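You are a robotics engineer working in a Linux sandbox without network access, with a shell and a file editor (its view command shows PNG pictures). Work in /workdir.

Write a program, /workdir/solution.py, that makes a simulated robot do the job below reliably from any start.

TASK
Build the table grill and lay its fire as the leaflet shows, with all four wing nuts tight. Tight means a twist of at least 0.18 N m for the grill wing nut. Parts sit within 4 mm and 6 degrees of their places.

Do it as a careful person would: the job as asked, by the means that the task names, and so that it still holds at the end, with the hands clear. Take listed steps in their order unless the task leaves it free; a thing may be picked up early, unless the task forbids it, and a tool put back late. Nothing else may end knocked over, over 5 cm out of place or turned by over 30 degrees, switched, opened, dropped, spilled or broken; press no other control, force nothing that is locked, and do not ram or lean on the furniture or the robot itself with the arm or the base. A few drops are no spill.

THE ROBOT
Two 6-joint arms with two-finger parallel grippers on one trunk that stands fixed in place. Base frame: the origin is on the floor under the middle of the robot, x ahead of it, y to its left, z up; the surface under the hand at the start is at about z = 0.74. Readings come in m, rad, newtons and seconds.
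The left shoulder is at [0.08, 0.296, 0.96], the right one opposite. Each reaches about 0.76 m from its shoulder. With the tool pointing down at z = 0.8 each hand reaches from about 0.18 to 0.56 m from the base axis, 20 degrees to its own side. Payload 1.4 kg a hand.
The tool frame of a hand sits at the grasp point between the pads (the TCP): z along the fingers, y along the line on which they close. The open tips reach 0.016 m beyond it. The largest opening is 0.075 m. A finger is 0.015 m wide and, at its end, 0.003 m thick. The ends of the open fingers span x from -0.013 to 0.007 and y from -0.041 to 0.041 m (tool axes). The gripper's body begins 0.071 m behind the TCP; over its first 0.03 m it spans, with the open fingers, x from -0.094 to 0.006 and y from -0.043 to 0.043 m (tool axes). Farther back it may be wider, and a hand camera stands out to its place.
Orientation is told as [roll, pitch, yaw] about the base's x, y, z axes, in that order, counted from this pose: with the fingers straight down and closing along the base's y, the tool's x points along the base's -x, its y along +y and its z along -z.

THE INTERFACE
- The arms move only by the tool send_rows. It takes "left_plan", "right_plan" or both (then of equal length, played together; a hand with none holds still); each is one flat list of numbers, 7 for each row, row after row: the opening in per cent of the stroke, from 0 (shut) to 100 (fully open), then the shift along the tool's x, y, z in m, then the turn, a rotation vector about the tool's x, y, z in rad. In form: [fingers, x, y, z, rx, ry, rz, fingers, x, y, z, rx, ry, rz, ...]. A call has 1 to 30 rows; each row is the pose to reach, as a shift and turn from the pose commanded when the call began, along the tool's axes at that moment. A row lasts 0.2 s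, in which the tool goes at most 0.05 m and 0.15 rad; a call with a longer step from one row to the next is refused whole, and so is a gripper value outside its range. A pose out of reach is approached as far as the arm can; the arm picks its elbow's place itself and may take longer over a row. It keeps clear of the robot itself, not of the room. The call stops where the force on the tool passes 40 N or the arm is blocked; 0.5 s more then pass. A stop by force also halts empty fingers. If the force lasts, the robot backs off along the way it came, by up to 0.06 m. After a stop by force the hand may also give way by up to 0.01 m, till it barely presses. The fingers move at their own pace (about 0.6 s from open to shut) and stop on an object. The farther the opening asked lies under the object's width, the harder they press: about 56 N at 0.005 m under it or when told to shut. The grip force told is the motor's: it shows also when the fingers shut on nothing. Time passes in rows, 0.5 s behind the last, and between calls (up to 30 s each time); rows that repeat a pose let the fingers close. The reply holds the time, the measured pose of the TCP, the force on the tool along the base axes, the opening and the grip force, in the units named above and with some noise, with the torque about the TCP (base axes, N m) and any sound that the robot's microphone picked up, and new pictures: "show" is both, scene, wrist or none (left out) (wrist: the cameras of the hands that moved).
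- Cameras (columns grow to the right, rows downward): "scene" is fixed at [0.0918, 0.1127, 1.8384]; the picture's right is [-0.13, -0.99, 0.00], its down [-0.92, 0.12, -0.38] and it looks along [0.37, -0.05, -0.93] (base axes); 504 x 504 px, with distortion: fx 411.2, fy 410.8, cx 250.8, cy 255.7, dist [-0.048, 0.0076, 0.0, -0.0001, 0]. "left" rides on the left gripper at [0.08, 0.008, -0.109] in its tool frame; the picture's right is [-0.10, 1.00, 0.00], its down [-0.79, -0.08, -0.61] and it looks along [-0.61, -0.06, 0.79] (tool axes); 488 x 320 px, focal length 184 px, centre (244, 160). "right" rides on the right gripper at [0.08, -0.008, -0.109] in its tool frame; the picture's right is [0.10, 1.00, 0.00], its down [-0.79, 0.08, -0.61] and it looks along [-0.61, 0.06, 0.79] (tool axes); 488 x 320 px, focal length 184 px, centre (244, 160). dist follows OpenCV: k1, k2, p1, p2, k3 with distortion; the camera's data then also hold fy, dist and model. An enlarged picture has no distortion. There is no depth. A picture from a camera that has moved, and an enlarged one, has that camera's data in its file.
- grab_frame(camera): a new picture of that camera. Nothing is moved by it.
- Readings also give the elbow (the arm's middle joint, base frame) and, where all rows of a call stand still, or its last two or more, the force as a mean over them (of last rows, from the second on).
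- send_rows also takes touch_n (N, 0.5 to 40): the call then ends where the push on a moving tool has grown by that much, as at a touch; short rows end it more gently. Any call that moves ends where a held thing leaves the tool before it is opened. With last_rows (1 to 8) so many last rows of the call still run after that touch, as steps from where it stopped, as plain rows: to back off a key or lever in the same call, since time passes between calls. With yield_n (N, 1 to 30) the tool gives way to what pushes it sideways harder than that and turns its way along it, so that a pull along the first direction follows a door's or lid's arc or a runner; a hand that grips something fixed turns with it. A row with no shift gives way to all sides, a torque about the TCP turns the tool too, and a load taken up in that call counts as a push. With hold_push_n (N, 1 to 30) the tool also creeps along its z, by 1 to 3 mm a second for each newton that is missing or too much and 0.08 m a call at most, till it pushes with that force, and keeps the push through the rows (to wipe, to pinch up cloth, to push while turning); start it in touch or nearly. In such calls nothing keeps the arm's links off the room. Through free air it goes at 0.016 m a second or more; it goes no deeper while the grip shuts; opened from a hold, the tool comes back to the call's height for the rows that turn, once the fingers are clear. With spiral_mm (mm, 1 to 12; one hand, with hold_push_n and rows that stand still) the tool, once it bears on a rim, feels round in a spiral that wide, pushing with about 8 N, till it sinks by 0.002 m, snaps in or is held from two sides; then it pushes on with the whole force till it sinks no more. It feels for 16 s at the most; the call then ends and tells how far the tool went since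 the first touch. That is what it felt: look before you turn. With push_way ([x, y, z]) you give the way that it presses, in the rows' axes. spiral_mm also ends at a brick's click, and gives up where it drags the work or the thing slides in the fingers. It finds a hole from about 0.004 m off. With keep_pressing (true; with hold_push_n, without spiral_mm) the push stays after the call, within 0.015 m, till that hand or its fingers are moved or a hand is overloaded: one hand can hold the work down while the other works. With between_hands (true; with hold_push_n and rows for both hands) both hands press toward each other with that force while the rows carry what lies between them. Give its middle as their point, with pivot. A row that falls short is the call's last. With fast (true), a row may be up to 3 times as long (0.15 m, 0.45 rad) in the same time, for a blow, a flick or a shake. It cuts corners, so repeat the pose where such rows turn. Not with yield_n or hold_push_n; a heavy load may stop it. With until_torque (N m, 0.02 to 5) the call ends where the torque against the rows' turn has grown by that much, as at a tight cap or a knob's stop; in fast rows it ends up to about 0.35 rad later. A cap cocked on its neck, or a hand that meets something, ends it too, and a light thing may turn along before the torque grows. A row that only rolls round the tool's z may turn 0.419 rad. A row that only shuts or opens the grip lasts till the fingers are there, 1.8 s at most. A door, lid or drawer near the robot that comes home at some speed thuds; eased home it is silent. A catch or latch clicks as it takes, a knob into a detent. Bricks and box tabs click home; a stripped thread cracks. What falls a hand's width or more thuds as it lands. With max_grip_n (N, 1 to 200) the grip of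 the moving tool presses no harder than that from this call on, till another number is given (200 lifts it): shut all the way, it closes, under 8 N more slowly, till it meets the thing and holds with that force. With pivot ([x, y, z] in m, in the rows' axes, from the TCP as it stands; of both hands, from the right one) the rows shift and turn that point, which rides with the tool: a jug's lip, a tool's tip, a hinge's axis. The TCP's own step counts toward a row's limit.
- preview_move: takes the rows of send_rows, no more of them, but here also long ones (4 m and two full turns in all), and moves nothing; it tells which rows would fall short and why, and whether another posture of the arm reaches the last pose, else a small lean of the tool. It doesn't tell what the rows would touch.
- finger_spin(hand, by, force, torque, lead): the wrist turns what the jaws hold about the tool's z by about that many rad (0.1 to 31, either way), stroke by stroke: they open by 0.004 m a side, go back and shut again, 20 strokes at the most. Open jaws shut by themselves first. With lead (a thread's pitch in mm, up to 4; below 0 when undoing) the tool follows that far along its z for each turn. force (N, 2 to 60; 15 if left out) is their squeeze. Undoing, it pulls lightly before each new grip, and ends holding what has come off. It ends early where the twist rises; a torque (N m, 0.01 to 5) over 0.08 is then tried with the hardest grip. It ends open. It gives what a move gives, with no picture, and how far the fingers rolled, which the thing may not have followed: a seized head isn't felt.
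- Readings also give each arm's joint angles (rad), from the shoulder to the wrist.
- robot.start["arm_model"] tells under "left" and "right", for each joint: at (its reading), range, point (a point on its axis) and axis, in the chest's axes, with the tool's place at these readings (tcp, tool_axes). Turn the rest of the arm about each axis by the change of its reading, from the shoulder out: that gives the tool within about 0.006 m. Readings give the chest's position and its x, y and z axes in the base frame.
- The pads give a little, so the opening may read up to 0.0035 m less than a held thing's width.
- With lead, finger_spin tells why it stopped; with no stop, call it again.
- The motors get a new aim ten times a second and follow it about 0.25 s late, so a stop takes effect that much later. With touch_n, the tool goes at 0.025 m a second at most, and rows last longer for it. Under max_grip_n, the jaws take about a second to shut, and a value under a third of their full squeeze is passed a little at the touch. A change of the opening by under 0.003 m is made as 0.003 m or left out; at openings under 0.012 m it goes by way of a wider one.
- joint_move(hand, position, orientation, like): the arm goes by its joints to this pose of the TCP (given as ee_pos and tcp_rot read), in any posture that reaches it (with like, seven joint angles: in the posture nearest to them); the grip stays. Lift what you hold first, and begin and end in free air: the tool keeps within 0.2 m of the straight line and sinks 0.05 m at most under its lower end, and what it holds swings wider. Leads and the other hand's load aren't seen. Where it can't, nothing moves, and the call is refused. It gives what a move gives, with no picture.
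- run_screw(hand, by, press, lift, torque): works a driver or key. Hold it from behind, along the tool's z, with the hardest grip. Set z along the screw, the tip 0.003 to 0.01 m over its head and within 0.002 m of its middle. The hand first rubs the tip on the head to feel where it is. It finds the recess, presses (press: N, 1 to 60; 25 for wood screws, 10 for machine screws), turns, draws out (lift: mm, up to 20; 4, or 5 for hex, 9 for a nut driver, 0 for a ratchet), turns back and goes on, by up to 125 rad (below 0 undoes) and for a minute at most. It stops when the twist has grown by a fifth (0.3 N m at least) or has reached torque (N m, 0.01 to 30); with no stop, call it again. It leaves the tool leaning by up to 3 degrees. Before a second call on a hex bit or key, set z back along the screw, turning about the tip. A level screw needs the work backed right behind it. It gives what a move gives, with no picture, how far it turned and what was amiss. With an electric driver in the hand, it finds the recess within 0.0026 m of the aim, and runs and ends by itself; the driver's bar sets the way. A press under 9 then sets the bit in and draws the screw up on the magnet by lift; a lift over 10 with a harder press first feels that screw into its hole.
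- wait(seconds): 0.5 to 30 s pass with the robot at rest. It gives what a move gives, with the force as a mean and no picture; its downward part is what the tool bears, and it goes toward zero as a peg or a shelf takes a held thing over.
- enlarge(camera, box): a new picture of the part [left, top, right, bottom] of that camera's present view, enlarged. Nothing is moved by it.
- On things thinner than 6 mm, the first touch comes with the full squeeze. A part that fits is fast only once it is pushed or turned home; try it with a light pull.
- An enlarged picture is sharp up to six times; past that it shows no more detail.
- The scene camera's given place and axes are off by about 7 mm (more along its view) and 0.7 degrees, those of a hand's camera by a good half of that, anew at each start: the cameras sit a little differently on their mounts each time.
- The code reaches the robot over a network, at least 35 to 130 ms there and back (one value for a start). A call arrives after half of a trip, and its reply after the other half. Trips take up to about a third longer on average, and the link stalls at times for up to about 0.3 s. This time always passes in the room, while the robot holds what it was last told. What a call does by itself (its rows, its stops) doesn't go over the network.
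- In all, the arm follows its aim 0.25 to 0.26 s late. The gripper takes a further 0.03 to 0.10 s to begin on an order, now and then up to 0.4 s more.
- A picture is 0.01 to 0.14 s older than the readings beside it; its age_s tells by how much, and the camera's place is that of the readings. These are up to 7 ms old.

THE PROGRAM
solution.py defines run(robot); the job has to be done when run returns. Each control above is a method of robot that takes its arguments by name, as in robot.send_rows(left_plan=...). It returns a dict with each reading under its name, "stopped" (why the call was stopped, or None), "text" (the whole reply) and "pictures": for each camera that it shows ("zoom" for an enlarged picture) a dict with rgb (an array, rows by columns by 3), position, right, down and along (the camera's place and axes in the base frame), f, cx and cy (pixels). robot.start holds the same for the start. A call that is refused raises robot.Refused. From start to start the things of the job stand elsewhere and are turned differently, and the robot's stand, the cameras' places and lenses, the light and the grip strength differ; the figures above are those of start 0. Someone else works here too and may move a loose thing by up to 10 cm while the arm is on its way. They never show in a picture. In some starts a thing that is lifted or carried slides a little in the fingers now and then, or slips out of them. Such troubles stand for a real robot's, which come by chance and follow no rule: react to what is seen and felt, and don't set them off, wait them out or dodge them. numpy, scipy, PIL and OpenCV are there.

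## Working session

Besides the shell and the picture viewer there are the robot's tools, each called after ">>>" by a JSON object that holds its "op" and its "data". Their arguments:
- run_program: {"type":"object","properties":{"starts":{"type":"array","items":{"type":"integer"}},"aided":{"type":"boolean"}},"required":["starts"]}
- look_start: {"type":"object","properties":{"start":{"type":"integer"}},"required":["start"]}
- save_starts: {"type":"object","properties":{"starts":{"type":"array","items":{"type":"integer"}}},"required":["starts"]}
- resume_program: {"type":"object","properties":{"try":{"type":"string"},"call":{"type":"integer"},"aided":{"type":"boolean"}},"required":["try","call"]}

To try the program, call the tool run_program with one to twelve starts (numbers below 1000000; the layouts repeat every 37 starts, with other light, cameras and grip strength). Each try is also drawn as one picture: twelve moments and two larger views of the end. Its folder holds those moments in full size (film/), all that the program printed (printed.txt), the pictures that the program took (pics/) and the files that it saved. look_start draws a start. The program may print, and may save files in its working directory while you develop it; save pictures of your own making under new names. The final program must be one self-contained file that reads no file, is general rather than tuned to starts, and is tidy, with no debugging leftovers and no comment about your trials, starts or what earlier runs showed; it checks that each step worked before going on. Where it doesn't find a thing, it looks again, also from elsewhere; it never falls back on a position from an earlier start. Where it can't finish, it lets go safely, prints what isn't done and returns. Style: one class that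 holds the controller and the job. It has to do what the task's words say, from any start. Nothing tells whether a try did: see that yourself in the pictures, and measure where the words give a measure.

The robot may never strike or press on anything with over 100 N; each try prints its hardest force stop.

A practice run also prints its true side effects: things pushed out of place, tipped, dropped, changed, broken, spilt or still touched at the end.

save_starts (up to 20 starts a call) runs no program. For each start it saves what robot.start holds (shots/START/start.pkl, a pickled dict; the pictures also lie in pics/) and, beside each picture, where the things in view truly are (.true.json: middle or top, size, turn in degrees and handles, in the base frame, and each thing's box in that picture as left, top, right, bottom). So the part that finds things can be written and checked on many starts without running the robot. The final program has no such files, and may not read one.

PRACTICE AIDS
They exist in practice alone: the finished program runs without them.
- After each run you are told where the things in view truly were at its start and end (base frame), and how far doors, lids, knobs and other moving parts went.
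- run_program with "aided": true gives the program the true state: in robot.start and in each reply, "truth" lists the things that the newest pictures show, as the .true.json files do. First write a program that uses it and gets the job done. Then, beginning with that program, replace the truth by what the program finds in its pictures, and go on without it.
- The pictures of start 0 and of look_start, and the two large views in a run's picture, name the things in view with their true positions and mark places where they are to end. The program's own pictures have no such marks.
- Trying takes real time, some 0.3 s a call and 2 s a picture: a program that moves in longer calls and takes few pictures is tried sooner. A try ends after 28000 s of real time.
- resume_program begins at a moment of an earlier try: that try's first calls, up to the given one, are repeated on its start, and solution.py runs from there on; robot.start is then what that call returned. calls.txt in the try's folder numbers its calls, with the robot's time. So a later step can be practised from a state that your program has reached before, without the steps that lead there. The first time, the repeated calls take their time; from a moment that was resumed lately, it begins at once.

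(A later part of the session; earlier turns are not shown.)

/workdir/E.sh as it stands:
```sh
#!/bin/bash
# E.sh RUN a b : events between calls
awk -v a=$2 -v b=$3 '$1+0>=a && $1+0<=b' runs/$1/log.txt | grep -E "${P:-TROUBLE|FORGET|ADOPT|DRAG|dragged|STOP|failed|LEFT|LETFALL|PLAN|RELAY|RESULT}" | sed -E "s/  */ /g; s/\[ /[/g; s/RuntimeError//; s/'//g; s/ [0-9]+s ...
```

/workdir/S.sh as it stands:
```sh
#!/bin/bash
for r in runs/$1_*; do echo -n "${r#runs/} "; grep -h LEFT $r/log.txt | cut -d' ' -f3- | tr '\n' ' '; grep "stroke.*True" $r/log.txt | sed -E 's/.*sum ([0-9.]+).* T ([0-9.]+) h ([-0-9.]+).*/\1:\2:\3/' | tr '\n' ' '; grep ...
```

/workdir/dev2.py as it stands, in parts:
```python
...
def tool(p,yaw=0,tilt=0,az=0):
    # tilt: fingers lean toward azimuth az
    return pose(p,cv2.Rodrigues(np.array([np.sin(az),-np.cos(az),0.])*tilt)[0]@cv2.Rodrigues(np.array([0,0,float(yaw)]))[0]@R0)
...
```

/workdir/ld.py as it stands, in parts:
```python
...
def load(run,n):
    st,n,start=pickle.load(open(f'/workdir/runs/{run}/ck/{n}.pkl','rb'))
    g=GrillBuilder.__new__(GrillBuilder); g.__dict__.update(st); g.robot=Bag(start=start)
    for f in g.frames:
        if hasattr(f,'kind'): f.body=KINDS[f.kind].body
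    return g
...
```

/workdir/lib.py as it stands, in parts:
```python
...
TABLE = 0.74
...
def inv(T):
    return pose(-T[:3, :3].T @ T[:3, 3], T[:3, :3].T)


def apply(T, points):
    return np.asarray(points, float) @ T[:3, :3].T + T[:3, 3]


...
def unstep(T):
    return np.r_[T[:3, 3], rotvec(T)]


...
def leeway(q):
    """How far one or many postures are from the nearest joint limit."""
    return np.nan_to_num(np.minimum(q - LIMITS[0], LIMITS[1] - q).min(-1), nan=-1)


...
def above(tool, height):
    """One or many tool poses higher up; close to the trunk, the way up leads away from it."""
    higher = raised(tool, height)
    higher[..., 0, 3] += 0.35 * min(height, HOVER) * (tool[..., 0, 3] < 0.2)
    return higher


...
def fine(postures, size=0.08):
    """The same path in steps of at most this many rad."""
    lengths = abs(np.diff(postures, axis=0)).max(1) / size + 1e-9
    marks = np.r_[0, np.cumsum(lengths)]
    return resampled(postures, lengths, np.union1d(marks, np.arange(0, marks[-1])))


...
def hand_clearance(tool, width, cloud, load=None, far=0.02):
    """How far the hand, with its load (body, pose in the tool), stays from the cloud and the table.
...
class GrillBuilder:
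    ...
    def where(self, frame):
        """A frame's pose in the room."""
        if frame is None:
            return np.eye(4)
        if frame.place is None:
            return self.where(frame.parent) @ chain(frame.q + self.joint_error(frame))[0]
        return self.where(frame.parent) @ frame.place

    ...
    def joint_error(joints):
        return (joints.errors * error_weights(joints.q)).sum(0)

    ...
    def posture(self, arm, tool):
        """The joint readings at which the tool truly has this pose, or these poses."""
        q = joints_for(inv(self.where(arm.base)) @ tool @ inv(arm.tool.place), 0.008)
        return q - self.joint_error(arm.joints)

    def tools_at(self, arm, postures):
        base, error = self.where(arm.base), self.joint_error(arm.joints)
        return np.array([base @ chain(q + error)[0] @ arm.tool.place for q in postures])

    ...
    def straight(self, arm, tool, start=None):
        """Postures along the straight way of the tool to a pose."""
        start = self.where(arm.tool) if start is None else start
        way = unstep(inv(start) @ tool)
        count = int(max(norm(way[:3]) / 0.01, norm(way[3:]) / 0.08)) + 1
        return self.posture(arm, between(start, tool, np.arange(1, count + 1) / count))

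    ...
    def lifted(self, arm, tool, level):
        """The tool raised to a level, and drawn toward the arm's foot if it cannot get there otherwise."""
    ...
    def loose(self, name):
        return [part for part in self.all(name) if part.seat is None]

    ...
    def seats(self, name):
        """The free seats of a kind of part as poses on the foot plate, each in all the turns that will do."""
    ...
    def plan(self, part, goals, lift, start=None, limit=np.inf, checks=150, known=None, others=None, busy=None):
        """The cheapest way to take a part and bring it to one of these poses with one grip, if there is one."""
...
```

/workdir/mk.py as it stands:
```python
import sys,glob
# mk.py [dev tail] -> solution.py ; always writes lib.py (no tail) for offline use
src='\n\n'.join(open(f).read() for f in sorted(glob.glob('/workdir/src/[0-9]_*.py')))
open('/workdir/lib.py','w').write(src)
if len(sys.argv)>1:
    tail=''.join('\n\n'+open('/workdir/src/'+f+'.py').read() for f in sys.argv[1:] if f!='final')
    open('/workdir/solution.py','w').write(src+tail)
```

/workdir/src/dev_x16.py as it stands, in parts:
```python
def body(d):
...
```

>>> {"op": "run_program", "data": {"starts": [80,82,84,91,95,90,101,75,77,78,81,85]}}

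```text
start 80: the program ran to its end; ended at 759 s after 659 calls; force stops 0; side effects: none; picture: runs/067_start80/film.png
truly, at the start (base frame, m): grill foot plate middle [0.509, 0.073, 0.752], turned -89.0 degrees; ash pan middle [0.483, 0.395, 0.748], turned -172.0 degrees; grill leg middle [0.635, 0.231, 0.789], turned -90.0 degrees; grill leg middle [0.635, 0.187, 0.789], turned -90.0 degrees; grill leg middle [0.635, 0.143, 0.789], turned -90.0 degrees; grill leg middle [0.635, 0.099, 0.789], turned -90.0 degrees; fire bowl middle [0.714, 0.438, 0.762], turned 20.0 degrees; grill handle middle [0.413, 0.226, 0.747], turned -89.0 degrees; grill handle middle [0.374, 0.04, 0.747], turned 0.0 degrees; charcoal grate middle [0.596, -0.209, 0.747], turned 86.0 degrees; charcoal log middle [0.362, -0.347, 0.754], turned -94.0 degrees; charcoal log middle [0.669, -0.333, 0.754], turned 112.0 degrees; charcoal log middle [0.339, -0.252, 0.754], turned -31.0 degrees; wood-wool firelighter middle [0.521, -0.364, 0.755], turned -179.0 degrees; wood-wool firelighter middle [0.327, -0.015, 0.755], turned 34.0 degrees; cooking rack middle [0.458, -0.202, 0.759], turned -97.0 degrees
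truly, at the end (base frame, m): grill foot plate middle [0.509, 0.073, 0.752], turned -89.0 degrees; ash pan middle [0.51, 0.072, 0.754], turned 91.0 degrees; grill leg middle [0.565, -0.027, 0.791], turned 91.0 degrees; grill leg middle [0.563, 0.173, 0.791], turned -179.0 degrees; grill leg middle [0.455, -0.028, 0.791], turned -179.0 degrees; grill leg middle [0.453, 0.172, 0.791], turned -179.0 degrees; fire bowl middle [0.51, 0.073, 0.788], turned -89.0 degrees; grill handle middle [0.345, -0.131, 0.747], turned -29.0 degrees; grill handle middle [0.374, 0.04, 0.747], turned 0.0 degrees; charcoal grate middle [0.596, -0.209, 0.747], turned 86.0 degrees; charcoal log middle [0.362, -0.347, 0.754], turned -94.0 degrees; charcoal log middle [0.669, -0.333, 0.754], turned 112.0 degrees; charcoal log middle [0.339, -0.252, 0.754], turned -31.0 degrees; wood-wool firelighter middle [0.521, -0.364, 0.755], turned -179.0 degrees; wood-wool firelighter middle [0.327, -0.015, 0.755], turned 34.0 degrees; cooking rack middle [0.458, -0.202, 0.759], turned -97.0 degrees
Trouble: the fingers missed the bowl
Trouble: the right arm has no free way
Trouble: the right arm has no free way
Trouble: the right arm has no free way
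Trouble: the right arm has no free way
Trouble: the right arm has no free way
Trouble: the right arm has no free way
TimeoutError: too many troubles

start 82: the program ran to its end; ended at 2232 s after 2084 calls; force stops 0; side effects: none; picture: runs/067_start82/film.png
truly, at the start (base frame, m): grill foot plate middle [0.491, 0.065, 0.752], turned -98.0 degrees; ash pan middle [0.378, 0.516, 0.748], turned -111.0 degrees; grill leg middle [0.635, 0.181, 0.789], turned -90.0 degrees; grill leg middle [0.635, 0.137, 0.789], turned -90.0 degrees; grill leg middle [0.635, 0.093, 0.789], turned -90.0 degrees; grill leg middle [0.635, 0.049, 0.789], turned -90.0 degrees; fire bowl middle [0.547, 0.343, 0.762], turned -94.0 degrees; grill handle middle [0.326, -0.107, 0.747], turned 9.0 degrees; grill handle middle [0.464, -0.118, 0.747], turned 94.0 degrees; charcoal grate middle [0.657, -0.25, 0.747], turned -117.0 degrees; charcoal log middle [0.335, -0.415, 0.754], turned 76.0 degrees; charcoal log middle [0.578, -0.393, 0.754], turned -43.0 degrees; charcoal log middle [0.411, -0.411, 0.754], turned -172.0 degrees; wood-wool firelighter middle [0.321, -0.31, 0.755], turned 145.0 degrees; wood-wool firelighter middle [0.496, -0.368, 0.755], turned 125.0 degrees; cooking rack middle [0.418, -0.252, 0.759], turned 92.0 degrees
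truly, at the end (base frame, m): grill foot plate middle [0.491, 0.065, 0.752], turned -98.0 degrees; ash pan middle [0.492, 0.065, 0.754], turned -98.0 degrees; grill leg middle [0.532, -0.041, 0.791], turned -98.0 degrees; grill leg middle [0.559, 0.156, 0.791], turned -9.0 degrees; grill leg middle [0.45, 0.171, 0.791], turned 170.0 degrees; grill leg middle [0.423, -0.027, 0.791], turned -100.0 degrees; fire bowl middle [0.492, 0.065, 0.788], turned -98.0 degrees; grill handle middle [0.478, -0.034, 0.818], turned -98.0 degrees; grill handle middle [0.504, 0.164, 0.818], turned -99.0 degrees; charcoal grate middle [0.492, 0.066, 0.776], turned 83.0 degrees; charcoal log middle [0.491, 0.065, 0.788], turned -98.0 degrees; charcoal log middle [0.499, 0.118, 0.788], turned -97.0 degrees; charcoal log middle [0.486, 0.013, 0.788], turned 82.0 degrees; wood-wool firelighter middle [0.49, 0.038, 0.789], turned 98.0 degrees; wood-wool firelighter middle [0.496, 0.09, 0.789], turned 97.0 degrees; cooking rack middle [0.492, 0.064, 0.825], turned 82.0 degrees
Trouble: the leg slipped out of the fingers
Trouble: the rack slipped out of the fingers

start 84: the program ran to its end; ended at 2581 s after 2409 calls; force stops 2, the hardest at 40 N; side effects: none; picture: runs/067_start84/film.png
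truly, at the start (base frame, m): grill foot plate middle [0.511, 0.014, 0.752], turned -89.0 degrees; ash pan middle [0.403, 0.351, 0.748], turned -97.0 degrees; grill leg middle [0.635, 0.181, 0.789], turned -90.0 degrees; grill leg middle [0.635, 0.137, 0.789], turned -90.0 degrees; grill leg middle [0.635, 0.093, 0.789], turned -90.0 degrees; grill leg middle [0.635, 0.049, 0.789], turned -90.0 degrees; fire bowl middle [0.659, 0.378, 0.762], turned 161.0 degrees; grill handle middle [0.378, 0.011, 0.747], turned -165.0 degrees; grill handle middle [0.307, -0.156, 0.747], turned -6.0 degrees; charcoal grate middle [0.662, -0.258, 0.747], turned -111.0 degrees; charcoal log middle [0.345, -0.488, 0.754], turned 77.0 degrees; charcoal log middle [0.538, -0.39, 0.754], turned -100.0 degrees; charcoal log middle [0.567, -0.473, 0.754], turned -146.0 degrees; wood-wool firelighter middle [0.352, -0.305, 0.755], turned -46.0 degrees; wood-wool firelighter middle [0.472, -0.45, 0.755], turned -62.0 degrees; cooking rack middle [0.488, -0.225, 0.759], turned -63.0 degrees
truly, at the end (base frame, m): grill foot plate middle [0.512, 0.014, 0.752], turned -89.0 degrees; ash pan middle [0.512, 0.013, 0.754], turned -89.0 degrees; grill leg middle [0.568, -0.085, 0.791], turned 89.0 degrees; grill leg middle [0.565, 0.115, 0.791], turned 1.0 degrees; grill leg middle [0.458, -0.087, 0.791], turned -179.0 degrees; grill leg middle [0.455, 0.113, 0.791], turned 179.0 degrees; fire bowl middle [0.512, 0.013, 0.788], turned -89.0 degrees; grill handle middle [0.509, 0.114, 0.818], turned -90.0 degrees; grill handle middle [0.513, -0.086, 0.818], turned -89.0 degrees; charcoal grate middle [0.511, 0.014, 0.776], turned -89.0 degrees; charcoal log middle [0.511, -0.039, 0.788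], turned -88.0 degrees; charcoal log middle [0.511, 0.012, 0.788], turned -89.0 degrees; charcoal log middle [0.51, 0.067, 0.788], turned 91.0 degrees; wood-wool firelighter middle [0.512, -0.013, 0.789], turned 146.0 degrees; wood-wool firelighter middle [0.51, 0.039, 0.789], turned -67.0 degrees; cooking rack middle [0.51, 0.011, 0.825], turned -89.0 degrees
Trouble: the nut is not where it was

start 91: the program ran to its end; ended at 2180 s after 2229 calls; force stops 0; side effects: none; picture: runs/067_start91/film.png
truly, at the start (base frame, m): grill foot plate middle [0.493, 0.18, 0.752], turned -96.0 degrees; ash pan middle [0.465, 0.609, 0.748], turned -82.0 degrees; grill leg middle [0.635, 0.331, 0.789], turned -90.0 degrees; grill leg middle [0.635, 0.287, 0.789], turned -90.0 degrees; grill leg middle [0.635, 0.243, 0.789], turned -90.0 degrees; grill leg middle [0.635, 0.199, 0.789], turned -90.0 degrees; fire bowl middle [0.753, 0.56, 0.762], turned 51.0 degrees; grill handle middle [0.418, 0.359, 0.747], turned -112.0 degrees; grill handle middle [0.347, 0.166, 0.747], turned -24.0 degrees; charcoal grate middle [0.79, -0.172, 0.747], turned -80.0 degrees; charcoal log middle [0.5, -0.353, 0.754], turned 32.0 degrees; charcoal log middle [0.42, -0.199, 0.754], turned -26.0 degrees; charcoal log middle [0.521, -0.207, 0.754], turned -174.0 degrees; wood-wool firelighter middle [0.498, -0.275, 0.755], turned 8.0 degrees; wood-wool firelighter middle [0.35, 0.067, 0.755], turned 180.0 degrees; cooking rack middle [0.527, -0.057, 0.759], turned 73.0 degrees
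truly, at the end (base frame, m): grill foot plate middle [0.493, 0.181, 0.752], turned -96.0 degrees; ash pan middle [0.492, 0.182, 0.754], turned 84.0 degrees; grill leg middle [0.538, 0.075, 0.791], turned -8.0 degrees; grill leg middle [0.449, 0.286, 0.791], turned -8.0 degrees; grill leg middle [0.558, 0.274, 0.791], turned -98.0 degrees; grill leg middle [0.429, 0.087, 0.791], turned 172.0 degrees; fire bowl middle [0.493, 0.181, 0.788], turned -95.0 degrees; grill handle middle [0.484, 0.082, 0.818], turned -96.0 degrees; grill handle middle [0.503, 0.28, 0.818], turned -95.0 degrees; charcoal grate middle [0.493, 0.18, 0.776], turned 85.0 degrees; charcoal log middle [0.49, 0.127, 0.788], turned 84.0 degrees; charcoal log middle [0.498, 0.234, 0.788], turned -96.0 degrees; charcoal log middle [0.495, 0.18, 0.788], turned 84.0 degrees; wood-wool firelighter middle [0.495, 0.209, 0.789], turned 145.0 degrees; wood-wool firelighter middle [0.491, 0.154, 0.789], turned 167.0 degrees; cooking rack middle [0.492, 0.18, 0.825], turned -95.0 degrees

start 95: the program ran to its end; ended at 1946 s after 2044 calls; force stops 0; side effects: none; picture: runs/067_start95/film.png
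truly, at the start (base frame, m): grill foot plate middle [0.427, 0.122, 0.752], turned -90.0 degrees; ash pan middle [0.364, 0.507, 0.748], turned -111.0 degrees; grill leg middle [0.585, 0.281, 0.789], turned -90.0 degrees; grill leg middle [0.585, 0.237, 0.789], turned -90.0 degrees; grill leg middle [0.585, 0.193, 0.789], turned -90.0 degrees; grill leg middle [0.585, 0.149, 0.789], turned -90.0 degrees; fire bowl middle [0.571, 0.539, 0.762], turned 177.0 degrees; grill handle middle [0.501, 0.342, 0.747], turned -174.0 degrees; grill handle middle [0.313, -0.12, 0.747], turned 168.0 degrees; charcoal grate middle [0.651, -0.165, 0.747], turned -17.0 degrees; charcoal log middle [0.337, -0.382, 0.754], turned 124.0 degrees; charcoal log middle [0.438, -0.321, 0.754], turned -129.0 degrees; charcoal log middle [0.584, -0.28, 0.754], turned 172.0 degrees; wood-wool firelighter middle [0.291, -0.006, 0.755], turned 99.0 degrees; wood-wool firelighter middle [0.344, -0.298, 0.755], turned -115.0 degrees; cooking rack middle [0.427, -0.162, 0.759], turned -90.0 degrees
truly, at the end (base frame, m): grill foot plate middle [0.425, 0.123, 0.752], turned -89.0 degrees; ash pan middle [0.425, 0.124, 0.754], turned 91.0 degrees; grill leg middle [0.371, 0.023, 0.791], turned -91.0 degrees; grill leg middle [0.368, 0.223, 0.791], turned -91.0 degrees; grill leg middle [0.481, 0.024, 0.791], turned -1.0 degrees; grill leg middle [0.478, 0.224, 0.791], turned -1.0 degrees; fire bowl middle [0.425, 0.124, 0.788], turned -89.0 degrees; grill handle middle [0.423, 0.223, 0.818], turned -90.0 degrees; grill handle middle [0.425, 0.023, 0.818], turned -89.0 degrees; charcoal grate middle [0.426, 0.123, 0.776], turned 91.0 degrees; charcoal log middle [0.424, 0.123, 0.788], turned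 -90.0 degrees; charcoal log middle [0.426, 0.07, 0.788], turned -89.0 degrees; charcoal log middle [0.423, 0.176, 0.788], turned -89.0 degrees; wood-wool firelighter middle [0.425, 0.098, 0.789], turned 123.0 degrees; wood-wool firelighter middle [0.425, 0.149, 0.789], turned -48.0 degrees; cooking rack middle [0.424, 0.124, 0.825], turned -89.0 degrees
Trouble: the leg does not go home
Trouble: the right hand does not get into place
Trouble: the log slipped out of the fingers

start 90: the program ran to its end; ended at 2091 s after 2123 calls; force stops 0; side effects: none; picture: runs/067_start90/film.png
truly, at the start (base frame, m): grill foot plate middle [0.431, 0.071, 0.752], turned -86.0 degrees; ash pan middle [0.385, 0.446, 0.748], turned -112.0 degrees; grill leg middle [0.585, 0.231, 0.789], turned -90.0 degrees; grill leg middle [0.585, 0.187, 0.789], turned -90.0 degrees; grill leg middle [0.585, 0.143, 0.789], turned -90.0 degrees; grill leg middle [0.585, 0.099, 0.789], turned -90.0 degrees; fire bowl middle [0.637, 0.445, 0.762], turned -167.0 degrees; grill handle middle [0.295, 0.27, 0.747], turned 171.0 degrees; grill handle middle [0.281, -0.014, 0.747], turned 12.0 degrees; charcoal grate middle [0.674, -0.275, 0.747], turned -11.0 degrees; charcoal log middle [0.534, -0.164, 0.754], turned 18.0 degrees; charcoal log middle [0.647, -0.379, 0.754], turned -158.0 degrees; charcoal log middle [0.485, -0.363, 0.754], turned -168.0 degrees; wood-wool firelighter middle [0.387, -0.287, 0.755], turned -124.0 degrees; wood-wool firelighter middle [0.282, -0.222, 0.755], turned -43.0 degrees; cooking rack middle [0.412, -0.154, 0.759], turned 96.0 degrees
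truly, at the end (base frame, m): grill foot plate middle [0.431, 0.071, 0.752], turned -86.0 degrees; ash pan middle [0.431, 0.07, 0.754], turned 94.0 degrees; grill leg middle [0.37, 0.167, 0.791], turned 91.0 degrees; grill leg middle [0.493, -0.025, 0.791], turned -178.0 degrees; grill leg middle [0.383, -0.032, 0.791], turned -88.0 degrees; grill leg middle [0.48, 0.175, 0.791], turned -178.0 degrees; fire bowl middle [0.431, 0.07, 0.788], turned -86.0 degrees; grill handle middle [0.424, 0.17, 0.818], turned 94.0 degrees; grill handle middle [0.438, -0.029, 0.818], turned -87.0 degrees; charcoal grate middle [0.43, 0.071, 0.776], turned 94.0 degrees; charcoal log middle [0.433, 0.018, 0.788], turned 95.0 degrees; charcoal log middle [0.427, 0.123, 0.788], turned -87.0 degrees; charcoal log middle [0.431, 0.071, 0.788], turned -86.0 degrees; wood-wool firelighter middle [0.433, 0.043, 0.789], turned -84.0 degrees; wood-wool firelighter middle [0.428, 0.097, 0.789], turned 134.0 degrees; cooking rack middle [0.43, 0.069, 0.825], turned 94.0 degrees
Trouble: the leg does not go home
Trouble: the leg is not where it was

start 101: the program ran to its end; ended at 2139 s after 1842 calls; force stops 0; side effects: none; picture: runs/067_start101/film.png
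truly, at the start (base frame, m): grill foot plate middle [0.451, -0.037, 0.752], turned -93.0 degrees; ash pan middle [0.352, 0.395, 0.748], turned 105.0 degrees; grill leg middle [0.585, 0.131, 0.789], turned -90.0 degrees; grill leg middle [0.585, 0.087, 0.789], turned -90.0 degrees; grill leg middle [0.585, 0.043, 0.789], turned -90.0 degrees; grill leg middle [0.585, -0.001, 0.789], turned -90.0 degrees; fire bowl middle [0.543, 0.258, 0.762], turned -1.0 degrees; grill handle middle [0.471, 0.146, 0.747], turned -87.0 degrees; grill handle middle [0.285, -0.167, 0.747], turned -12.0 degrees; charcoal grate middle [0.536, -0.282, 0.747], turned -92.0 degrees; charcoal log middle [0.446, -0.51, 0.754], turned -75.0 degrees; charcoal log middle [0.583, -0.507, 0.754], turned 159.0 degrees; charcoal log middle [0.666, -0.368, 0.754], turned 3.0 degrees; wood-wool firelighter middle [0.655, -0.099, 0.755], turned -76.0 degrees; wood-wool firelighter middle [0.298, -0.481, 0.755], turned 18.0 degrees; cooking rack middle [0.418, -0.278, 0.759], turned -91.0 degrees
truly, at the end (base frame, m): grill foot plate middle [0.451, -0.037, 0.752], turned -93.0 degrees; ash pan middle [0.449, -0.036, 0.754], turned 87.0 degrees; grill leg middle [0.511, 0.06, 0.791], turned -5.0 degrees; grill leg middle [0.5, -0.14, 0.791], turned 175.0 degrees; grill leg middle [0.39, -0.133, 0.791], turned 175.0 degrees; grill leg middle [0.401, 0.066, 0.791], turned -95.0 degrees; fire bowl middle [0.451, -0.037, 0.788], turned -93.0 degrees; grill handle middle [0.456, 0.063, 0.818], turned -93.0 degrees; grill handle middle [0.446, -0.137, 0.818], turned -93.0 degrees; charcoal grate middle [0.451, -0.037, 0.776], turned -93.0 degrees; charcoal log middle [0.454, 0.016, 0.788], turned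 87.0 degrees; charcoal log middle [0.451, -0.036, 0.788], turned 88.0 degrees; charcoal log middle [0.448, -0.09, 0.788], turned 87.0 degrees; wood-wool firelighter middle [0.451, -0.01, 0.789], turned -144.0 degrees; wood-wool firelighter middle [0.449, -0.063, 0.789], turned -158.0 degrees; cooking rack middle [0.451, -0.039, 0.825], turned 87.0 degrees
Trouble: the lighter does not follow the fingers
Trouble: the right arm cannot reach its aim
Trouble: the right arm cannot reach its aim
Trouble: the shield is not where it was
Trouble: no grip brings the shield to its place

start 75: the program ran to its end; ended at 1737 s after 1827 calls; force stops 0; side effects: none; picture: runs/067_start75/film.png
truly, at the start (base frame, m): grill foot plate middle [0.4, 0.121, 0.752], turned -93.0 degrees; ash pan middle [0.297, 0.546, 0.748], turned -108.0 degrees; grill leg middle [0.535, 0.281, 0.789], turned -90.0 degrees; grill leg middle [0.535, 0.237, 0.789], turned -90.0 degrees; grill leg middle [0.535, 0.193, 0.789], turned -90.0 degrees; grill leg middle [0.535, 0.149, 0.789], turned -90.0 degrees; fire bowl middle [0.529, 0.493, 0.762], turned 64.0 degrees; grill handle middle [0.273, 0.197, 0.747], turned -15.0 degrees; grill handle middle [0.237, 0.009, 0.747], turned -13.0 degrees; charcoal grate middle [0.524, -0.173, 0.747], turned 168.0 degrees; charcoal log middle [0.21, -0.299, 0.754], turned 27.0 degrees; charcoal log middle [0.293, -0.278, 0.754], turned 97.0 degrees; charcoal log middle [0.61, -0.303, 0.754], turned -61.0 degrees; wood-wool firelighter middle [0.267, -0.126, 0.755], turned -56.0 degrees; wood-wool firelighter middle [0.291, -0.003, 0.755], turned -77.0 degrees; cooking rack middle [0.356, -0.12, 0.759], turned -98.0 degrees
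truly, at the end (base frame, m): grill foot plate middle [0.399, 0.122, 0.752], turned -93.0 degrees; ash pan middle [0.399, 0.123, 0.754], turned 87.0 degrees; grill leg middle [0.449, 0.019, 0.791], turned 175.0 degrees; grill leg middle [0.35, 0.224, 0.791], turned -5.0 degrees; grill leg middle [0.459, 0.219, 0.791], turned -1.0 degrees; grill leg middle [0.339, 0.025, 0.791], turned 85.0 degrees; fire bowl middle [0.4, 0.122, 0.788], turned -93.0 degrees; grill handle middle [0.405, 0.222, 0.818], turned 87.0 degrees; grill handle middle [0.395, 0.022, 0.818], turned -93.0 degrees; charcoal grate middle [0.399, 0.122, 0.776], turned 87.0 degrees; charcoal log middle [0.397, 0.07, 0.788], turned -93.0 degrees; charcoal log middle [0.401, 0.122, 0.788], turned -93.0 degrees; charcoal log middle [0.401, 0.176, 0.788], turned -94.0 degrees; wood-wool firelighter middle [0.401, 0.148, 0.789], turned -82.0 degrees; wood-wool firelighter middle [0.398, 0.095, 0.789], turned -72.0 degrees; cooking rack middle [0.4, 0.123, 0.825], turned -93.0 degrees

start 77: the program ran to its end; ended at 2060 s after 2115 calls; force stops 0; side effects: none; picture: runs/067_start77/film.png
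truly, at the start (base frame, m): grill foot plate middle [0.364, 0.094, 0.752], turned -93.0 degrees; ash pan middle [0.343, 0.347, 0.748], turned -96.0 degrees; grill leg middle [0.535, 0.181, 0.789], turned -90.0 degrees; grill leg middle [0.535, 0.137, 0.789], turned -90.0 degrees; grill leg middle [0.535, 0.093, 0.789], turned -90.0 degrees; grill leg middle [0.535, 0.049, 0.789], turned -90.0 degrees; fire bowl middle [0.553, 0.405, 0.762], turned -38.0 degrees; grill handle middle [0.227, 0.08, 0.747], turned 8.0 degrees; grill handle middle [0.228, -0.177, 0.747], turned -13.0 degrees; charcoal grate middle [0.372, -0.442, 0.747], turned 172.0 degrees; charcoal log middle [0.483, -0.161, 0.754], turned -85.0 degrees; charcoal log middle [0.241, -0.353, 0.754], turned 155.0 degrees; charcoal log middle [0.512, -0.412, 0.754], turned -158.0 degrees; wood-wool firelighter middle [0.588, -0.313, 0.755], turned 151.0 degrees; wood-wool firelighter middle [0.249, -0.061, 0.755], turned 86.0 degrees; cooking rack middle [0.362, -0.151, 0.759], turned 104.0 degrees
truly, at the end (base frame, m): grill foot plate middle [0.364, 0.094, 0.752], turned -93.0 degrees; ash pan middle [0.363, 0.095, 0.754], turned 87.0 degrees; grill leg middle [0.314, 0.197, 0.791], turned -5.0 degrees; grill leg middle [0.424, 0.191, 0.791], turned -95.0 degrees; grill leg middle [0.304, -0.003, 0.791], turned 175.0 degrees; grill leg middle [0.414, -0.008, 0.791], turned -5.0 degrees; fire bowl middle [0.365, 0.093, 0.788], turned -93.0 degrees; grill handle middle [0.369, 0.194, 0.818], turned 88.0 degrees; grill handle middle [0.359, -0.006, 0.818], turned -92.0 degrees; charcoal grate middle [0.363, 0.092, 0.776], turned -93.0 degrees; charcoal log middle [0.363, 0.039, 0.788], turned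 88.0 degrees; charcoal log middle [0.365, 0.146, 0.788], turned 88.0 degrees; charcoal log middle [0.365, 0.091, 0.788], turned -92.0 degrees; wood-wool firelighter middle [0.366, 0.12, 0.789], turned -115.0 degrees; wood-wool firelighter middle [0.362, 0.065, 0.789], turned 76.0 degrees; cooking rack middle [0.364, 0.092, 0.825], turned 87.0 degrees
Trouble: the leg does not go home
Trouble: the nut is not where it was
Trouble: the left hand does not get into place
Trouble: the log does not go home
Trouble: the log does not sit in its place

start 78: the program ran to its end; ended at 1636 s after 1652 calls; force stops 0; side effects: none; picture: runs/067_start78/film.png
truly, at the start (base frame, m): grill foot plate middle [0.411, 0.11, 0.752], turned -90.0 degrees; ash pan middle [0.364, 0.473, 0.748], turned -92.0 degrees; grill leg middle [0.535, 0.281, 0.789], turned -90.0 degrees; grill leg middle [0.535, 0.237, 0.789], turned -90.0 degrees; grill leg middle [0.535, 0.193, 0.789], turned -90.0 degrees; grill leg middle [0.535, 0.149, 0.789], turned -90.0 degrees; fire bowl middle [0.557, 0.487, 0.762], turned -156.0 degrees; grill handle middle [0.266, 0.238, 0.747], turned -178.0 degrees; grill handle middle [0.215, 0.004, 0.747], turned -4.0 degrees; charcoal grate middle [0.511, -0.129, 0.747], turned 81.0 degrees; charcoal log middle [0.235, -0.247, 0.754], turned 25.0 degrees; charcoal log middle [0.576, -0.29, 0.754], turned 58.0 degrees; charcoal log middle [0.392, -0.257, 0.754], turned 30.0 degrees; wood-wool firelighter middle [0.264, -0.054, 0.755], turned 154.0 degrees; wood-wool firelighter middle [0.285, -0.326, 0.755], turned 31.0 degrees; cooking rack middle [0.367, -0.111, 0.759], turned -92.0 degrees
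truly, at the end (base frame, m): grill foot plate middle [0.411, 0.11, 0.752], turned -90.0 degrees; ash pan middle [0.41, 0.11, 0.754], turned 90.0 degrees; grill leg middle [0.356, 0.01, 0.791], turned 178.0 degrees; grill leg middle [0.466, 0.21, 0.791], turned 178.0 degrees; grill leg middle [0.356, 0.21, 0.791], turned 178.0 degrees; grill leg middle [0.466, 0.01, 0.791], turned -92.0 degrees; fire bowl middle [0.411, 0.109, 0.788], turned -90.0 degrees; grill handle middle [0.411, 0.009, 0.818], turned -89.0 degrees; grill handle middle [0.41, 0.209, 0.818], turned 90.0 degrees; charcoal grate middle [0.412, 0.109, 0.776], turned -90.0 degrees; charcoal log middle [0.412, 0.162, 0.788], turned 90.0 degrees; charcoal log middle [0.411, 0.057, 0.788], turned 90.0 degrees; charcoal log middle [0.412, 0.11, 0.788], turned 90.0 degrees; wood-wool firelighter middle [0.412, 0.136, 0.789], turned 131.0 degrees; wood-wool firelighter middle [0.412, 0.084, 0.789], turned 70.0 degrees; cooking rack middle [0.411, 0.109, 0.825], turned -90.0 degrees
Trouble: the bowl slipped out of the fingers
Trouble: the log slipped out of the fingers

start 81: the program ran to its end; ended at 1925 s after 1949 calls; force stops 0; side effects: none; picture: runs/067_start81/film.png
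truly, at the start (base frame, m): grill foot plate middle [0.443, -0.034, 0.752], turned 110.0 degrees; ash pan middle [0.334, 0.33, 0.748], turned -90.0 degrees; grill leg middle [0.585, 0.131, 0.789], turned -90.0 degrees; grill leg middle [0.585, 0.087, 0.789], turned -90.0 degrees; grill leg middle [0.585, 0.043, 0.789], turned -90.0 degrees; grill leg middle [0.585, -0.001, 0.789], turned -90.0 degrees; fire bowl middle [0.604, 0.38, 0.762], turned -125.0 degrees; grill handle middle [0.275, 0.048, 0.747], turned -6.0 degrees; grill handle middle [0.287, -0.147, 0.747], turned 173.0 degrees; charcoal grate middle [0.693, -0.326, 0.747], turned -180.0 degrees; charcoal log middle [0.35, -0.309, 0.754], turned -179.0 degrees; charcoal log middle [0.556, -0.443, 0.754], turned 23.0 degrees; charcoal log middle [0.331, -0.456, 0.754], turned 97.0 degrees; wood-wool firelighter middle [0.365, -0.51, 0.755], turned 72.0 degrees; wood-wool firelighter middle [0.531, -0.373, 0.755], turned 95.0 degrees; cooking rack middle [0.441, -0.269, 0.759], turned -86.0 degrees
truly, at the end (base frame, m): grill foot plate middle [0.443, -0.034, 0.752], turned 110.0 degrees; ash pan middle [0.443, -0.034, 0.754], turned -70.0 degrees; grill leg middle [0.529, -0.109, 0.791], turned -162.0 degrees; grill leg middle [0.426, -0.147, 0.791], turned -162.0 degrees; grill leg middle [0.46, 0.079, 0.791], turned -162.0 degrees; grill leg middle [0.357, 0.041, 0.791], turned 108.0 degrees; fire bowl middle [0.442, -0.034, 0.788], turned -70.0 degrees; grill handle middle [0.477, -0.129, 0.818], turned -69.0 degrees; grill handle middle [0.408, 0.059, 0.818], turned -69.0 degrees; charcoal grate middle [0.442, -0.036, 0.776], turned 110.0 degrees; charcoal log middle [0.443, -0.036, 0.788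], turned 110.0 degrees; charcoal log middle [0.424, 0.014, 0.788], turned -70.0 degrees; charcoal log middle [0.461, -0.084, 0.788], turned -70.0 degrees; wood-wool firelighter middle [0.451, -0.06, 0.789], turned 9.0 degrees; wood-wool firelighter middle [0.434, -0.009, 0.789], turned 122.0 degrees; cooking rack middle [0.442, -0.034, 0.825], turned -70.0 degrees

start 85: the program ran to its end; ended at 1791 s after 1721 calls; force stops 0; side effects: none; picture: runs/067_start85/film.png
truly, at the start (base frame, m): grill foot plate middle [0.403, -0.028, 0.752], turned -88.0 degrees; ash pan middle [0.339, 0.346, 0.748], turned -89.0 degrees; grill leg middle [0.535, 0.131, 0.789], turned -90.0 degrees; grill leg middle [0.535, 0.087, 0.789], turned -90.0 degrees; grill leg middle [0.535, 0.043, 0.789], turned -90.0 degrees; grill leg middle [0.535, -0.001, 0.789], turned -90.0 degrees; fire bowl middle [0.511, 0.34, 0.762], turned 70.0 degrees; grill handle middle [0.273, -0.074, 0.747], turned -12.0 degrees; grill handle middle [0.25, -0.271, 0.747], turned 150.0 degrees; charcoal grate middle [0.477, -0.314, 0.747], turned -91.0 degrees; charcoal log middle [0.314, -0.46, 0.754], turned 123.0 degrees; charcoal log middle [0.43, -0.528, 0.754], turned 140.0 degrees; charcoal log middle [0.637, -0.457, 0.754], turned 18.0 degrees; wood-wool firelighter middle [0.264, 0.071, 0.755], turned 58.0 degrees; wood-wool firelighter middle [0.558, -0.289, 0.755], turned 170.0 degrees; cooking rack middle [0.365, -0.265, 0.759], turned -90.0 degrees
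truly, at the end (base frame, m): grill foot plate middle [0.403, -0.028, 0.752], turned -88.0 degrees; ash pan middle [0.403, -0.028, 0.754], turned 93.0 degrees; grill leg middle [0.352, -0.13, 0.791], turned -90.0 degrees; grill leg middle [0.454, 0.074, 0.791], turned 90.0 degrees; grill leg middle [0.344, 0.07, 0.791], turned 91.0 degrees; grill leg middle [0.462, -0.126, 0.791], turned -89.0 degrees; fire bowl middle [0.403, -0.027, 0.788], turned -87.0 degrees; grill handle middle [0.399, 0.072, 0.818], turned 92.0 degrees; grill handle middle [0.407, -0.129, 0.818], turned 93.0 degrees; charcoal grate middle [0.403, -0.028, 0.776], turned -88.0 degrees; charcoal log middle [0.403, -0.029, 0.788], turned -88.0 degrees; charcoal log middle [0.399, 0.025, 0.788], turned -88.0 degrees; charcoal log middle [0.404, -0.08, 0.788], turned 92.0 degrees; wood-wool firelighter middle [0.401, -0.004, 0.789], turned 59.0 degrees; wood-wool firelighter middle [0.403, -0.054, 0.789], turned 3.0 degrees; cooking rack middle [0.402, -0.029, 0.825], turned 93.0 degrees
Trouble: the log does not sit in its place
```

```bash
cd /workdir; ./S.sh 067 | cut -c1-230; echo; P="TROUBLE|FORGET|ADOPT|DRAG|dragged|STOP|failed|LEFT|PLAN|RELAY|RESULT" W=190 ./E.sh 067_start80 480 700 | tail -16; echo; W=170 ./E.sh 067_start101 1650 1850
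```

```text
067_start101 LEFT [] 37.5:0.42:0.4 37.6:0.42:0.2 37.5:0.47:1.2 36.7:0.44:0.8  [-0.9 0.3 -0.2 -9.1 -1.4 1.9]   10 right arm cannot reach its aim 
067_start75 LEFT [] 37.7:0.39:-0.7 36.4:0.39:0.0 38.7:0.41:0.4 37.1:0.44:-0.9  [-1. -0.4 -0.1 -4.8 -2.1 2.3]   1 bowl in 
067_start77 LEFT [] 37.7:0.44:0.1 36.5:0.44:1.4 36.4:0.45:1.5 37.7:0.51:0.9  [ 0.3 0.7 -0.1 -5.6 0.7 0.4]   3 leg home 3 log home 
067_start78 LEFT [] 36.4:0.43:0.5 36.4:0.41:0.2 37.6:0.50:1.0 36.8:0.48:0.4  [ 1.2 0.4 -0.1 0.4 0.6 -2.3]   1 log slipped out of the fingers 
067_start80   d.nt=0; d.log('LEFT',d.build()); d.finish()  [-0.4 0.7 0.1 -1.2 -0.9 4.4]  
067_start81 LEFT [] 37.3:0.47:1.4 36.4:0.41:0.6 36.9:0.41:0.8 37.1:0.52:0.1  [ 1. 0.5 0.1 -5.2 -5.3 -3.1]  
067_start82 LEFT [] 40.3:0.67:0.1 38.1:0.42:-0.1 36.5:0.40:0.7 37.7:0.39:-0.5  [ 0.4 0.6 0.1 -1.8 1.1 0.4]   1 leg slipped out of the fingers 1 rack slipped out of the fingers 
067_start84 LEFT [] 37.9:0.39:0.3 38.8:0.56:0.1 37.6:0.41:-0.7 37.0:0.41:-0.3  [-0.5 0.9 -0.1 12.7 1.8 -3.7]   1 log home 
067_start85 LEFT [] 37.5:0.40:0.0 37.6:0.40:0.5 37.1:0.43:0.6 36.8:0.39:1.4  [-1.2 0.9 0.1 -0.5 -3.2 -5.4]  
067_start90 LEFT [] 38.4:0.43:-0.4 37.7:0.42:0.5 36.5:0.41:0.4 36.5:0.40:0.6  [-1.1 -0.1 -0.1 0.5 2.7 2. ]   3 leg home 
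067_start91 LEFT [] 37.9:0.42:0.6 37.5:0.40:0.2 37.6:0.45:0.0 36.4:0.46:0.2  [-0.2 0.3 0.1 -1.5 -2.3 7.4]   1 bowl home 1 bowl is caught over its place 
067_start95 LEFT [] 36.4:0.39:0.2 36.5:0.43:-0.3 37.7:0.45:-0.0 37.0:0.39:0.4  [ 0.8 0.8 -0. -1.6 0.3 -2.9]   3 leg home 

631 PLAN handle 22 right cost 2.7 seat [100 0.] pad [0. -22 9.] tilt 15 L 0.00 from [340 -79]
632 TROUBLE handle (the right arm has no free way) [mount, take, take, approach, travel, route]
632 PLAN handle 23 right cost 2.7 seat [100 0.] pad [0. -22 9.] tilt 15 L 0.00 from [373 33]
632 TROUBLE handle (the right arm has no free way) [mount, take, take, approach, travel, route]
632 PLAN handle 23 right cost 4.3 seat [100 0.] pad [0. 22 9.] tilt 23 L 0.00 from [373 33]
632 TROUBLE handle (the right arm has no free way) [mount, take, take, approach, travel, route]
632 PLAN handle 22 right cost 4.3 seat [100 0.] pad [0. 22 9.] tilt 23 L 0.00 from [340 -79]
632 TROUBLE handle (the right arm has no free way) [mount, take, take, approach, travel, route]
632 PLAN handle 22 left cost 1.3 seat table pad [0. 0. 9.] tilt 0 L 0.00 from [340 -79]
650 RELAY to [340 -140 740] -30 up 1.00
658 PLAN handle 22 right cost 2.7 seat [100 0.] pad [0. -22 9.] tilt 15 L 0.00 from [340 -138]
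659 TROUBLE handle (the right arm has no free way) [mount, take, take, approach, travel, route]
659 PLAN handle 23 right cost 2.7 seat [100 0.] pad [0. -22 9.] tilt 15 L 0.00 from [373 33]
659 TROUBLE handle (the right arm has no free way) [mount, take, take, approach, travel, route]
659 PLAN handle 23 right cost 4.3 seat [100 0.] pad [0. 22 9.] tilt 23 L 0.00 from [373 33]
659 TROUBLE handle (the right arm has no free way) [mount, take, take, approach, travel, route]

1662 RESULT [-0.8 -0.4 -0.2 4.5 -1.5 2.1] 
1662 PLAN shield 17 right cost 3.7 seat [0. 52] pad [0. 0. 62] tilt -22 L 0.00 from [582 -111]
1667 TROUBLE shield (the right arm cannot reach its aim) [mount, take, take, approach, move, move]
1669 PLAN shield 17 right cost 8.3 seat [0. 52] pad [0. 0. 75] tilt 22 L 0.23 from [583 -110]
1723 set_in failed (the right arm cannot reach its aim)
1724 set_in failed (the right arm cannot reach its aim)
1725 set_in failed (the right arm cannot reach its aim)
1726 set_in failed (the right arm cannot reach its aim)
1727 set_in failed (the right arm cannot reach its aim)
1728 set_in failed (the right arm cannot reach its aim)
1729 set_in failed (the right arm cannot reach its aim)
1730 set_in failed (the right arm cannot reach its aim)
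1731 set_in failed (the right arm cannot reach its aim)
1732 set_in failed (the right arm cannot reach its aim)
1732 TROUBLE shield (the right arm cannot reach its aim) [mount, set_in, set_in, travel]
1733 RELAY to [340 0. 740] -90 up 1.00
1741 PLAN shield 17 left cost 2.5 seat table pad [-20 0. 62] tilt 15 L 0.00 from [344 3.8]
1746 FORGET shield 17 [344 3.8 740]
1746 TROUBLE shield (the shield is not where it was) [mount, take, take, approach]
1755 ADOPT shield [346 3.9 741] up [-1.3 -99 -2.9] askew
1755 FORGET shield 36 [344 4.1 743]
1755 TROUBLE shield (no grip brings the shield to its place) [give_up_on]
1763 ADOPT shield [346 3.8 740] up [-0. -100 -0.] 
1763 PLAN shield 38 right cost 2.1 seat table pad [0.3 -5. 49] tilt -0 L 0.00 from [346 3.8]
1841 RESULT [-0.9 0.3 -0.2 -9.1 -1.4 1.9] 
1841 LEFT []
```

```bash
cd /workdir && ls runs/067_start80/ck | sort -n | tail -4 | tr '\n' ' '; cat > t86.py <<'E'
from ld import *
np.set_printoptions(precision=3)
g=load('067_start80',659); arm=g.arms[1]
print(arm.joints.q,arm.parked,arm.width,arm.opening,g.where(arm.tool)[:3,3], g.joint_error(arm.joints), unstep(inv(arm.foot)@arm.base.place), unstep(arm.tool.place))
T=g.where(arm.tool)
for t in g.things:
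    c=hand_clearance(T,.075,apply(g.where(t),t.body.cloud),None,.1)
    if c<.1: print(t.name,c,g.where(t)[:3,3])
p=g.plan(g.loose('handle')[1],[g.goal('handle',s) for s in g.seats('handle')[0]],.04,busy=g.arms[0])
goal=g.posture(arm,above(g.where(p.part)@p.take,.045)); ends=g.tools_at(arm,[arm.joints.q,goal]); print(goal)
for level in (TABLE, *(ends[:, 2, 3].min() + np.arange(0.02, 0.2, 0.05))):
    tops = [g.lifted(arm, end, level) for end in ends]
    path = [arm.joints.q, *g.straight(arm, tops[0], ends[0]), *g.straight(arm, tops[1], ends[1])[::-1]]
    path = np.array([*path, goal]); path = fine(path[leeway(path) > -0.05], 0.05); tools = g.tools_at(arm, path)
    w=min((hand_clearance(T,.075,apply(g.where(t),t.body.cloud),None,.02),i,t.name) for t in g.things for i,T in enumerate(tools))
    print(level,len(tools),w,tools[w[1]][:3,3])
E
python3 t86.py; P="forced|held|see|STOP|anchor" N=200 ./E.sh 067_start101 1662 1725 | awk 'NR<22 || NR%5==0 || NR>55' | cut -c1-110
```

```text
631.pkl 632.pkl 658.pkl 659.pkl [-1.499  0.203  0.145 -0.35   0.548  1.897] True 0.0361 0.03 [ 0.132 -0.625  0.949] [-0.014  0.008  0.009  0.034 -0.009 -0.02 ] [ 0.004 -0.003 -0.001 -0.    -0.014 -0.001] [-0.001  0.001 -0.     0.    -0.006  0.022]
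[ 0.804  0.734 -0.067 -0.896  0.195  0.785]
0.74 50 (np.float64(-0.03305856586437182), 29, 'leaflet 33') [ 0.463 -0.333  0.868]
0.824936038605097 52 (np.float64(-0.03595123885436542), 28, 'leaflet 33') [ 0.457 -0.351  0.883]
0.874936038605097 61 (np.float64(-0.024351909811792357), 34, 'leaflet 33') [ 0.466 -0.237  0.901]
0.924936038605097 70 (np.float64(-0.010284687318815716), 28, 'leaflet 33') [ 0.454 -0.351  0.94 ]
0.974936038605097 83 (np.float64(-0.004474529367161431), 34, 'leaflet 33') [ 0.465 -0.299  0.981]
1662 see plate 10 0.68 3286 [0.5 -0.1 0.6 -0.1 -0.9 -0.3] m0.8
1662 see rack 13 0.73 1571 [0.2 0.1 -0.2 4.6 -1.5 1.3] m0.4
1667 see shield stand 16 0.43 274 [0.6 4.5 1.7 13 0. -6.3] m1.9
1667 see shield 17 0.80 186 [0.2 0.1 -0.7 -1.8 -5.2 -0.8] m0.2
1673 see shield stand 16 0.71 327 [-0.5 -1. 0.3 0.9 0.6 1.7] m0.8
1673 see shield 17 0.83 197 [-0.1 -0.3 0.2 1. 6. 1.4] m0.4
1676 see shield stand 16 0.69 370 [-1. -2.9 -1.6 -3.9 -1.6 -0.2] m2.0
1676 see shield 17 0.81 213 [0.3 -0.2 0.2 2.5 -0. -0.8] m1.0
1679 see shield stand 16 0.70 400 [-0.2 -0.1 -0.2 1.6 0.2 -0.4] m0.8
1679 see shield 17 0.82 217 [0.2 -0.1 -0. 2.1 -0.5 -0.1] m0.9
1680 see nudge [1.7 -0.6 2. ] -> [-1.5 -0.8 -2.5] [-1.5 0.9 13 -1.2 7.6 8.3]
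1682 see nudge [-1.9 -0.6 -2.9] -> [4.1 0.9 7.4] [-0.8 -3. -30 6.6 -2.7 -13]
1683 see nudge [4.1 0.9 7.4] -> [4.1 1.4 6.4] [-1.1 0.7 3.1 -3.5 6.4 7.3]
1684 see nudge [4.1 1.4 6.4] -> [-2.4 1.1 -3.3] [3.4 4. 25 -3.8 -1.1 0.4]
1686 see nudge [-1.8 -0.4 -3.3] -> [-1.3 -0.5 -1.2] [-1. -0.8 -6.5 6.8 1.5 7. ]
1688 forced [0. 0. 1.] z 832 off [-1.2 -0.7 -20] F [-5.5, -1.6, -9.0] w 2.7 22.1
1689 forced [0.1 -0. 2. ] z 844 off [-2.5 -7.3 -8.8] F [-12.6, -5.2, -5.2] w 2.7 21.5
1690 forced [0.2 -0. 2.5] z 854 off [-2.3 -3.2 0.6] F [-4.7, -2.0, -3.2] w 2.7 21.4
1694 see shield 17 0.69 200 [-3.8 0. -1.9 0.6 56 0.6] m0.5
1694 held [-0.8 0.1 -0.7 -12 -14 -4.2] w2.1
1698 see plate 10 0.60 2595 [0.1 1.5 1.2 1. 5.1 -1.4] m1.4
1699 see shield 17 0.72 187 [-0.2 0.2 0.2 1.2 10 -1.9] m0.7
1704 see shield 17 0.62 173 [0.2 -0.2 -1.2 0.9 5. -0.9] m1.3
1708 see nudge [0.1 -0.3 -1.6] -> [-1.9 -0.8 1.4] [0.8 -7.3 2. 7.2 1.1 -3.4]
1711 see shield 17 0.73 186 [-0.6 0. 1. 0. 8. -0.1] m0.1
1716 see nudge [-3.2 -1.1 -1.2] -> [-2.4 -1.2 -1.1] [0.5 0.9 -1.8 -1.2 -3.1 -2.7]
1722 see bowl 12 0.74 352 [-0. 0.5 0.3 -0.3 -0.2 0.2] m1.5
```

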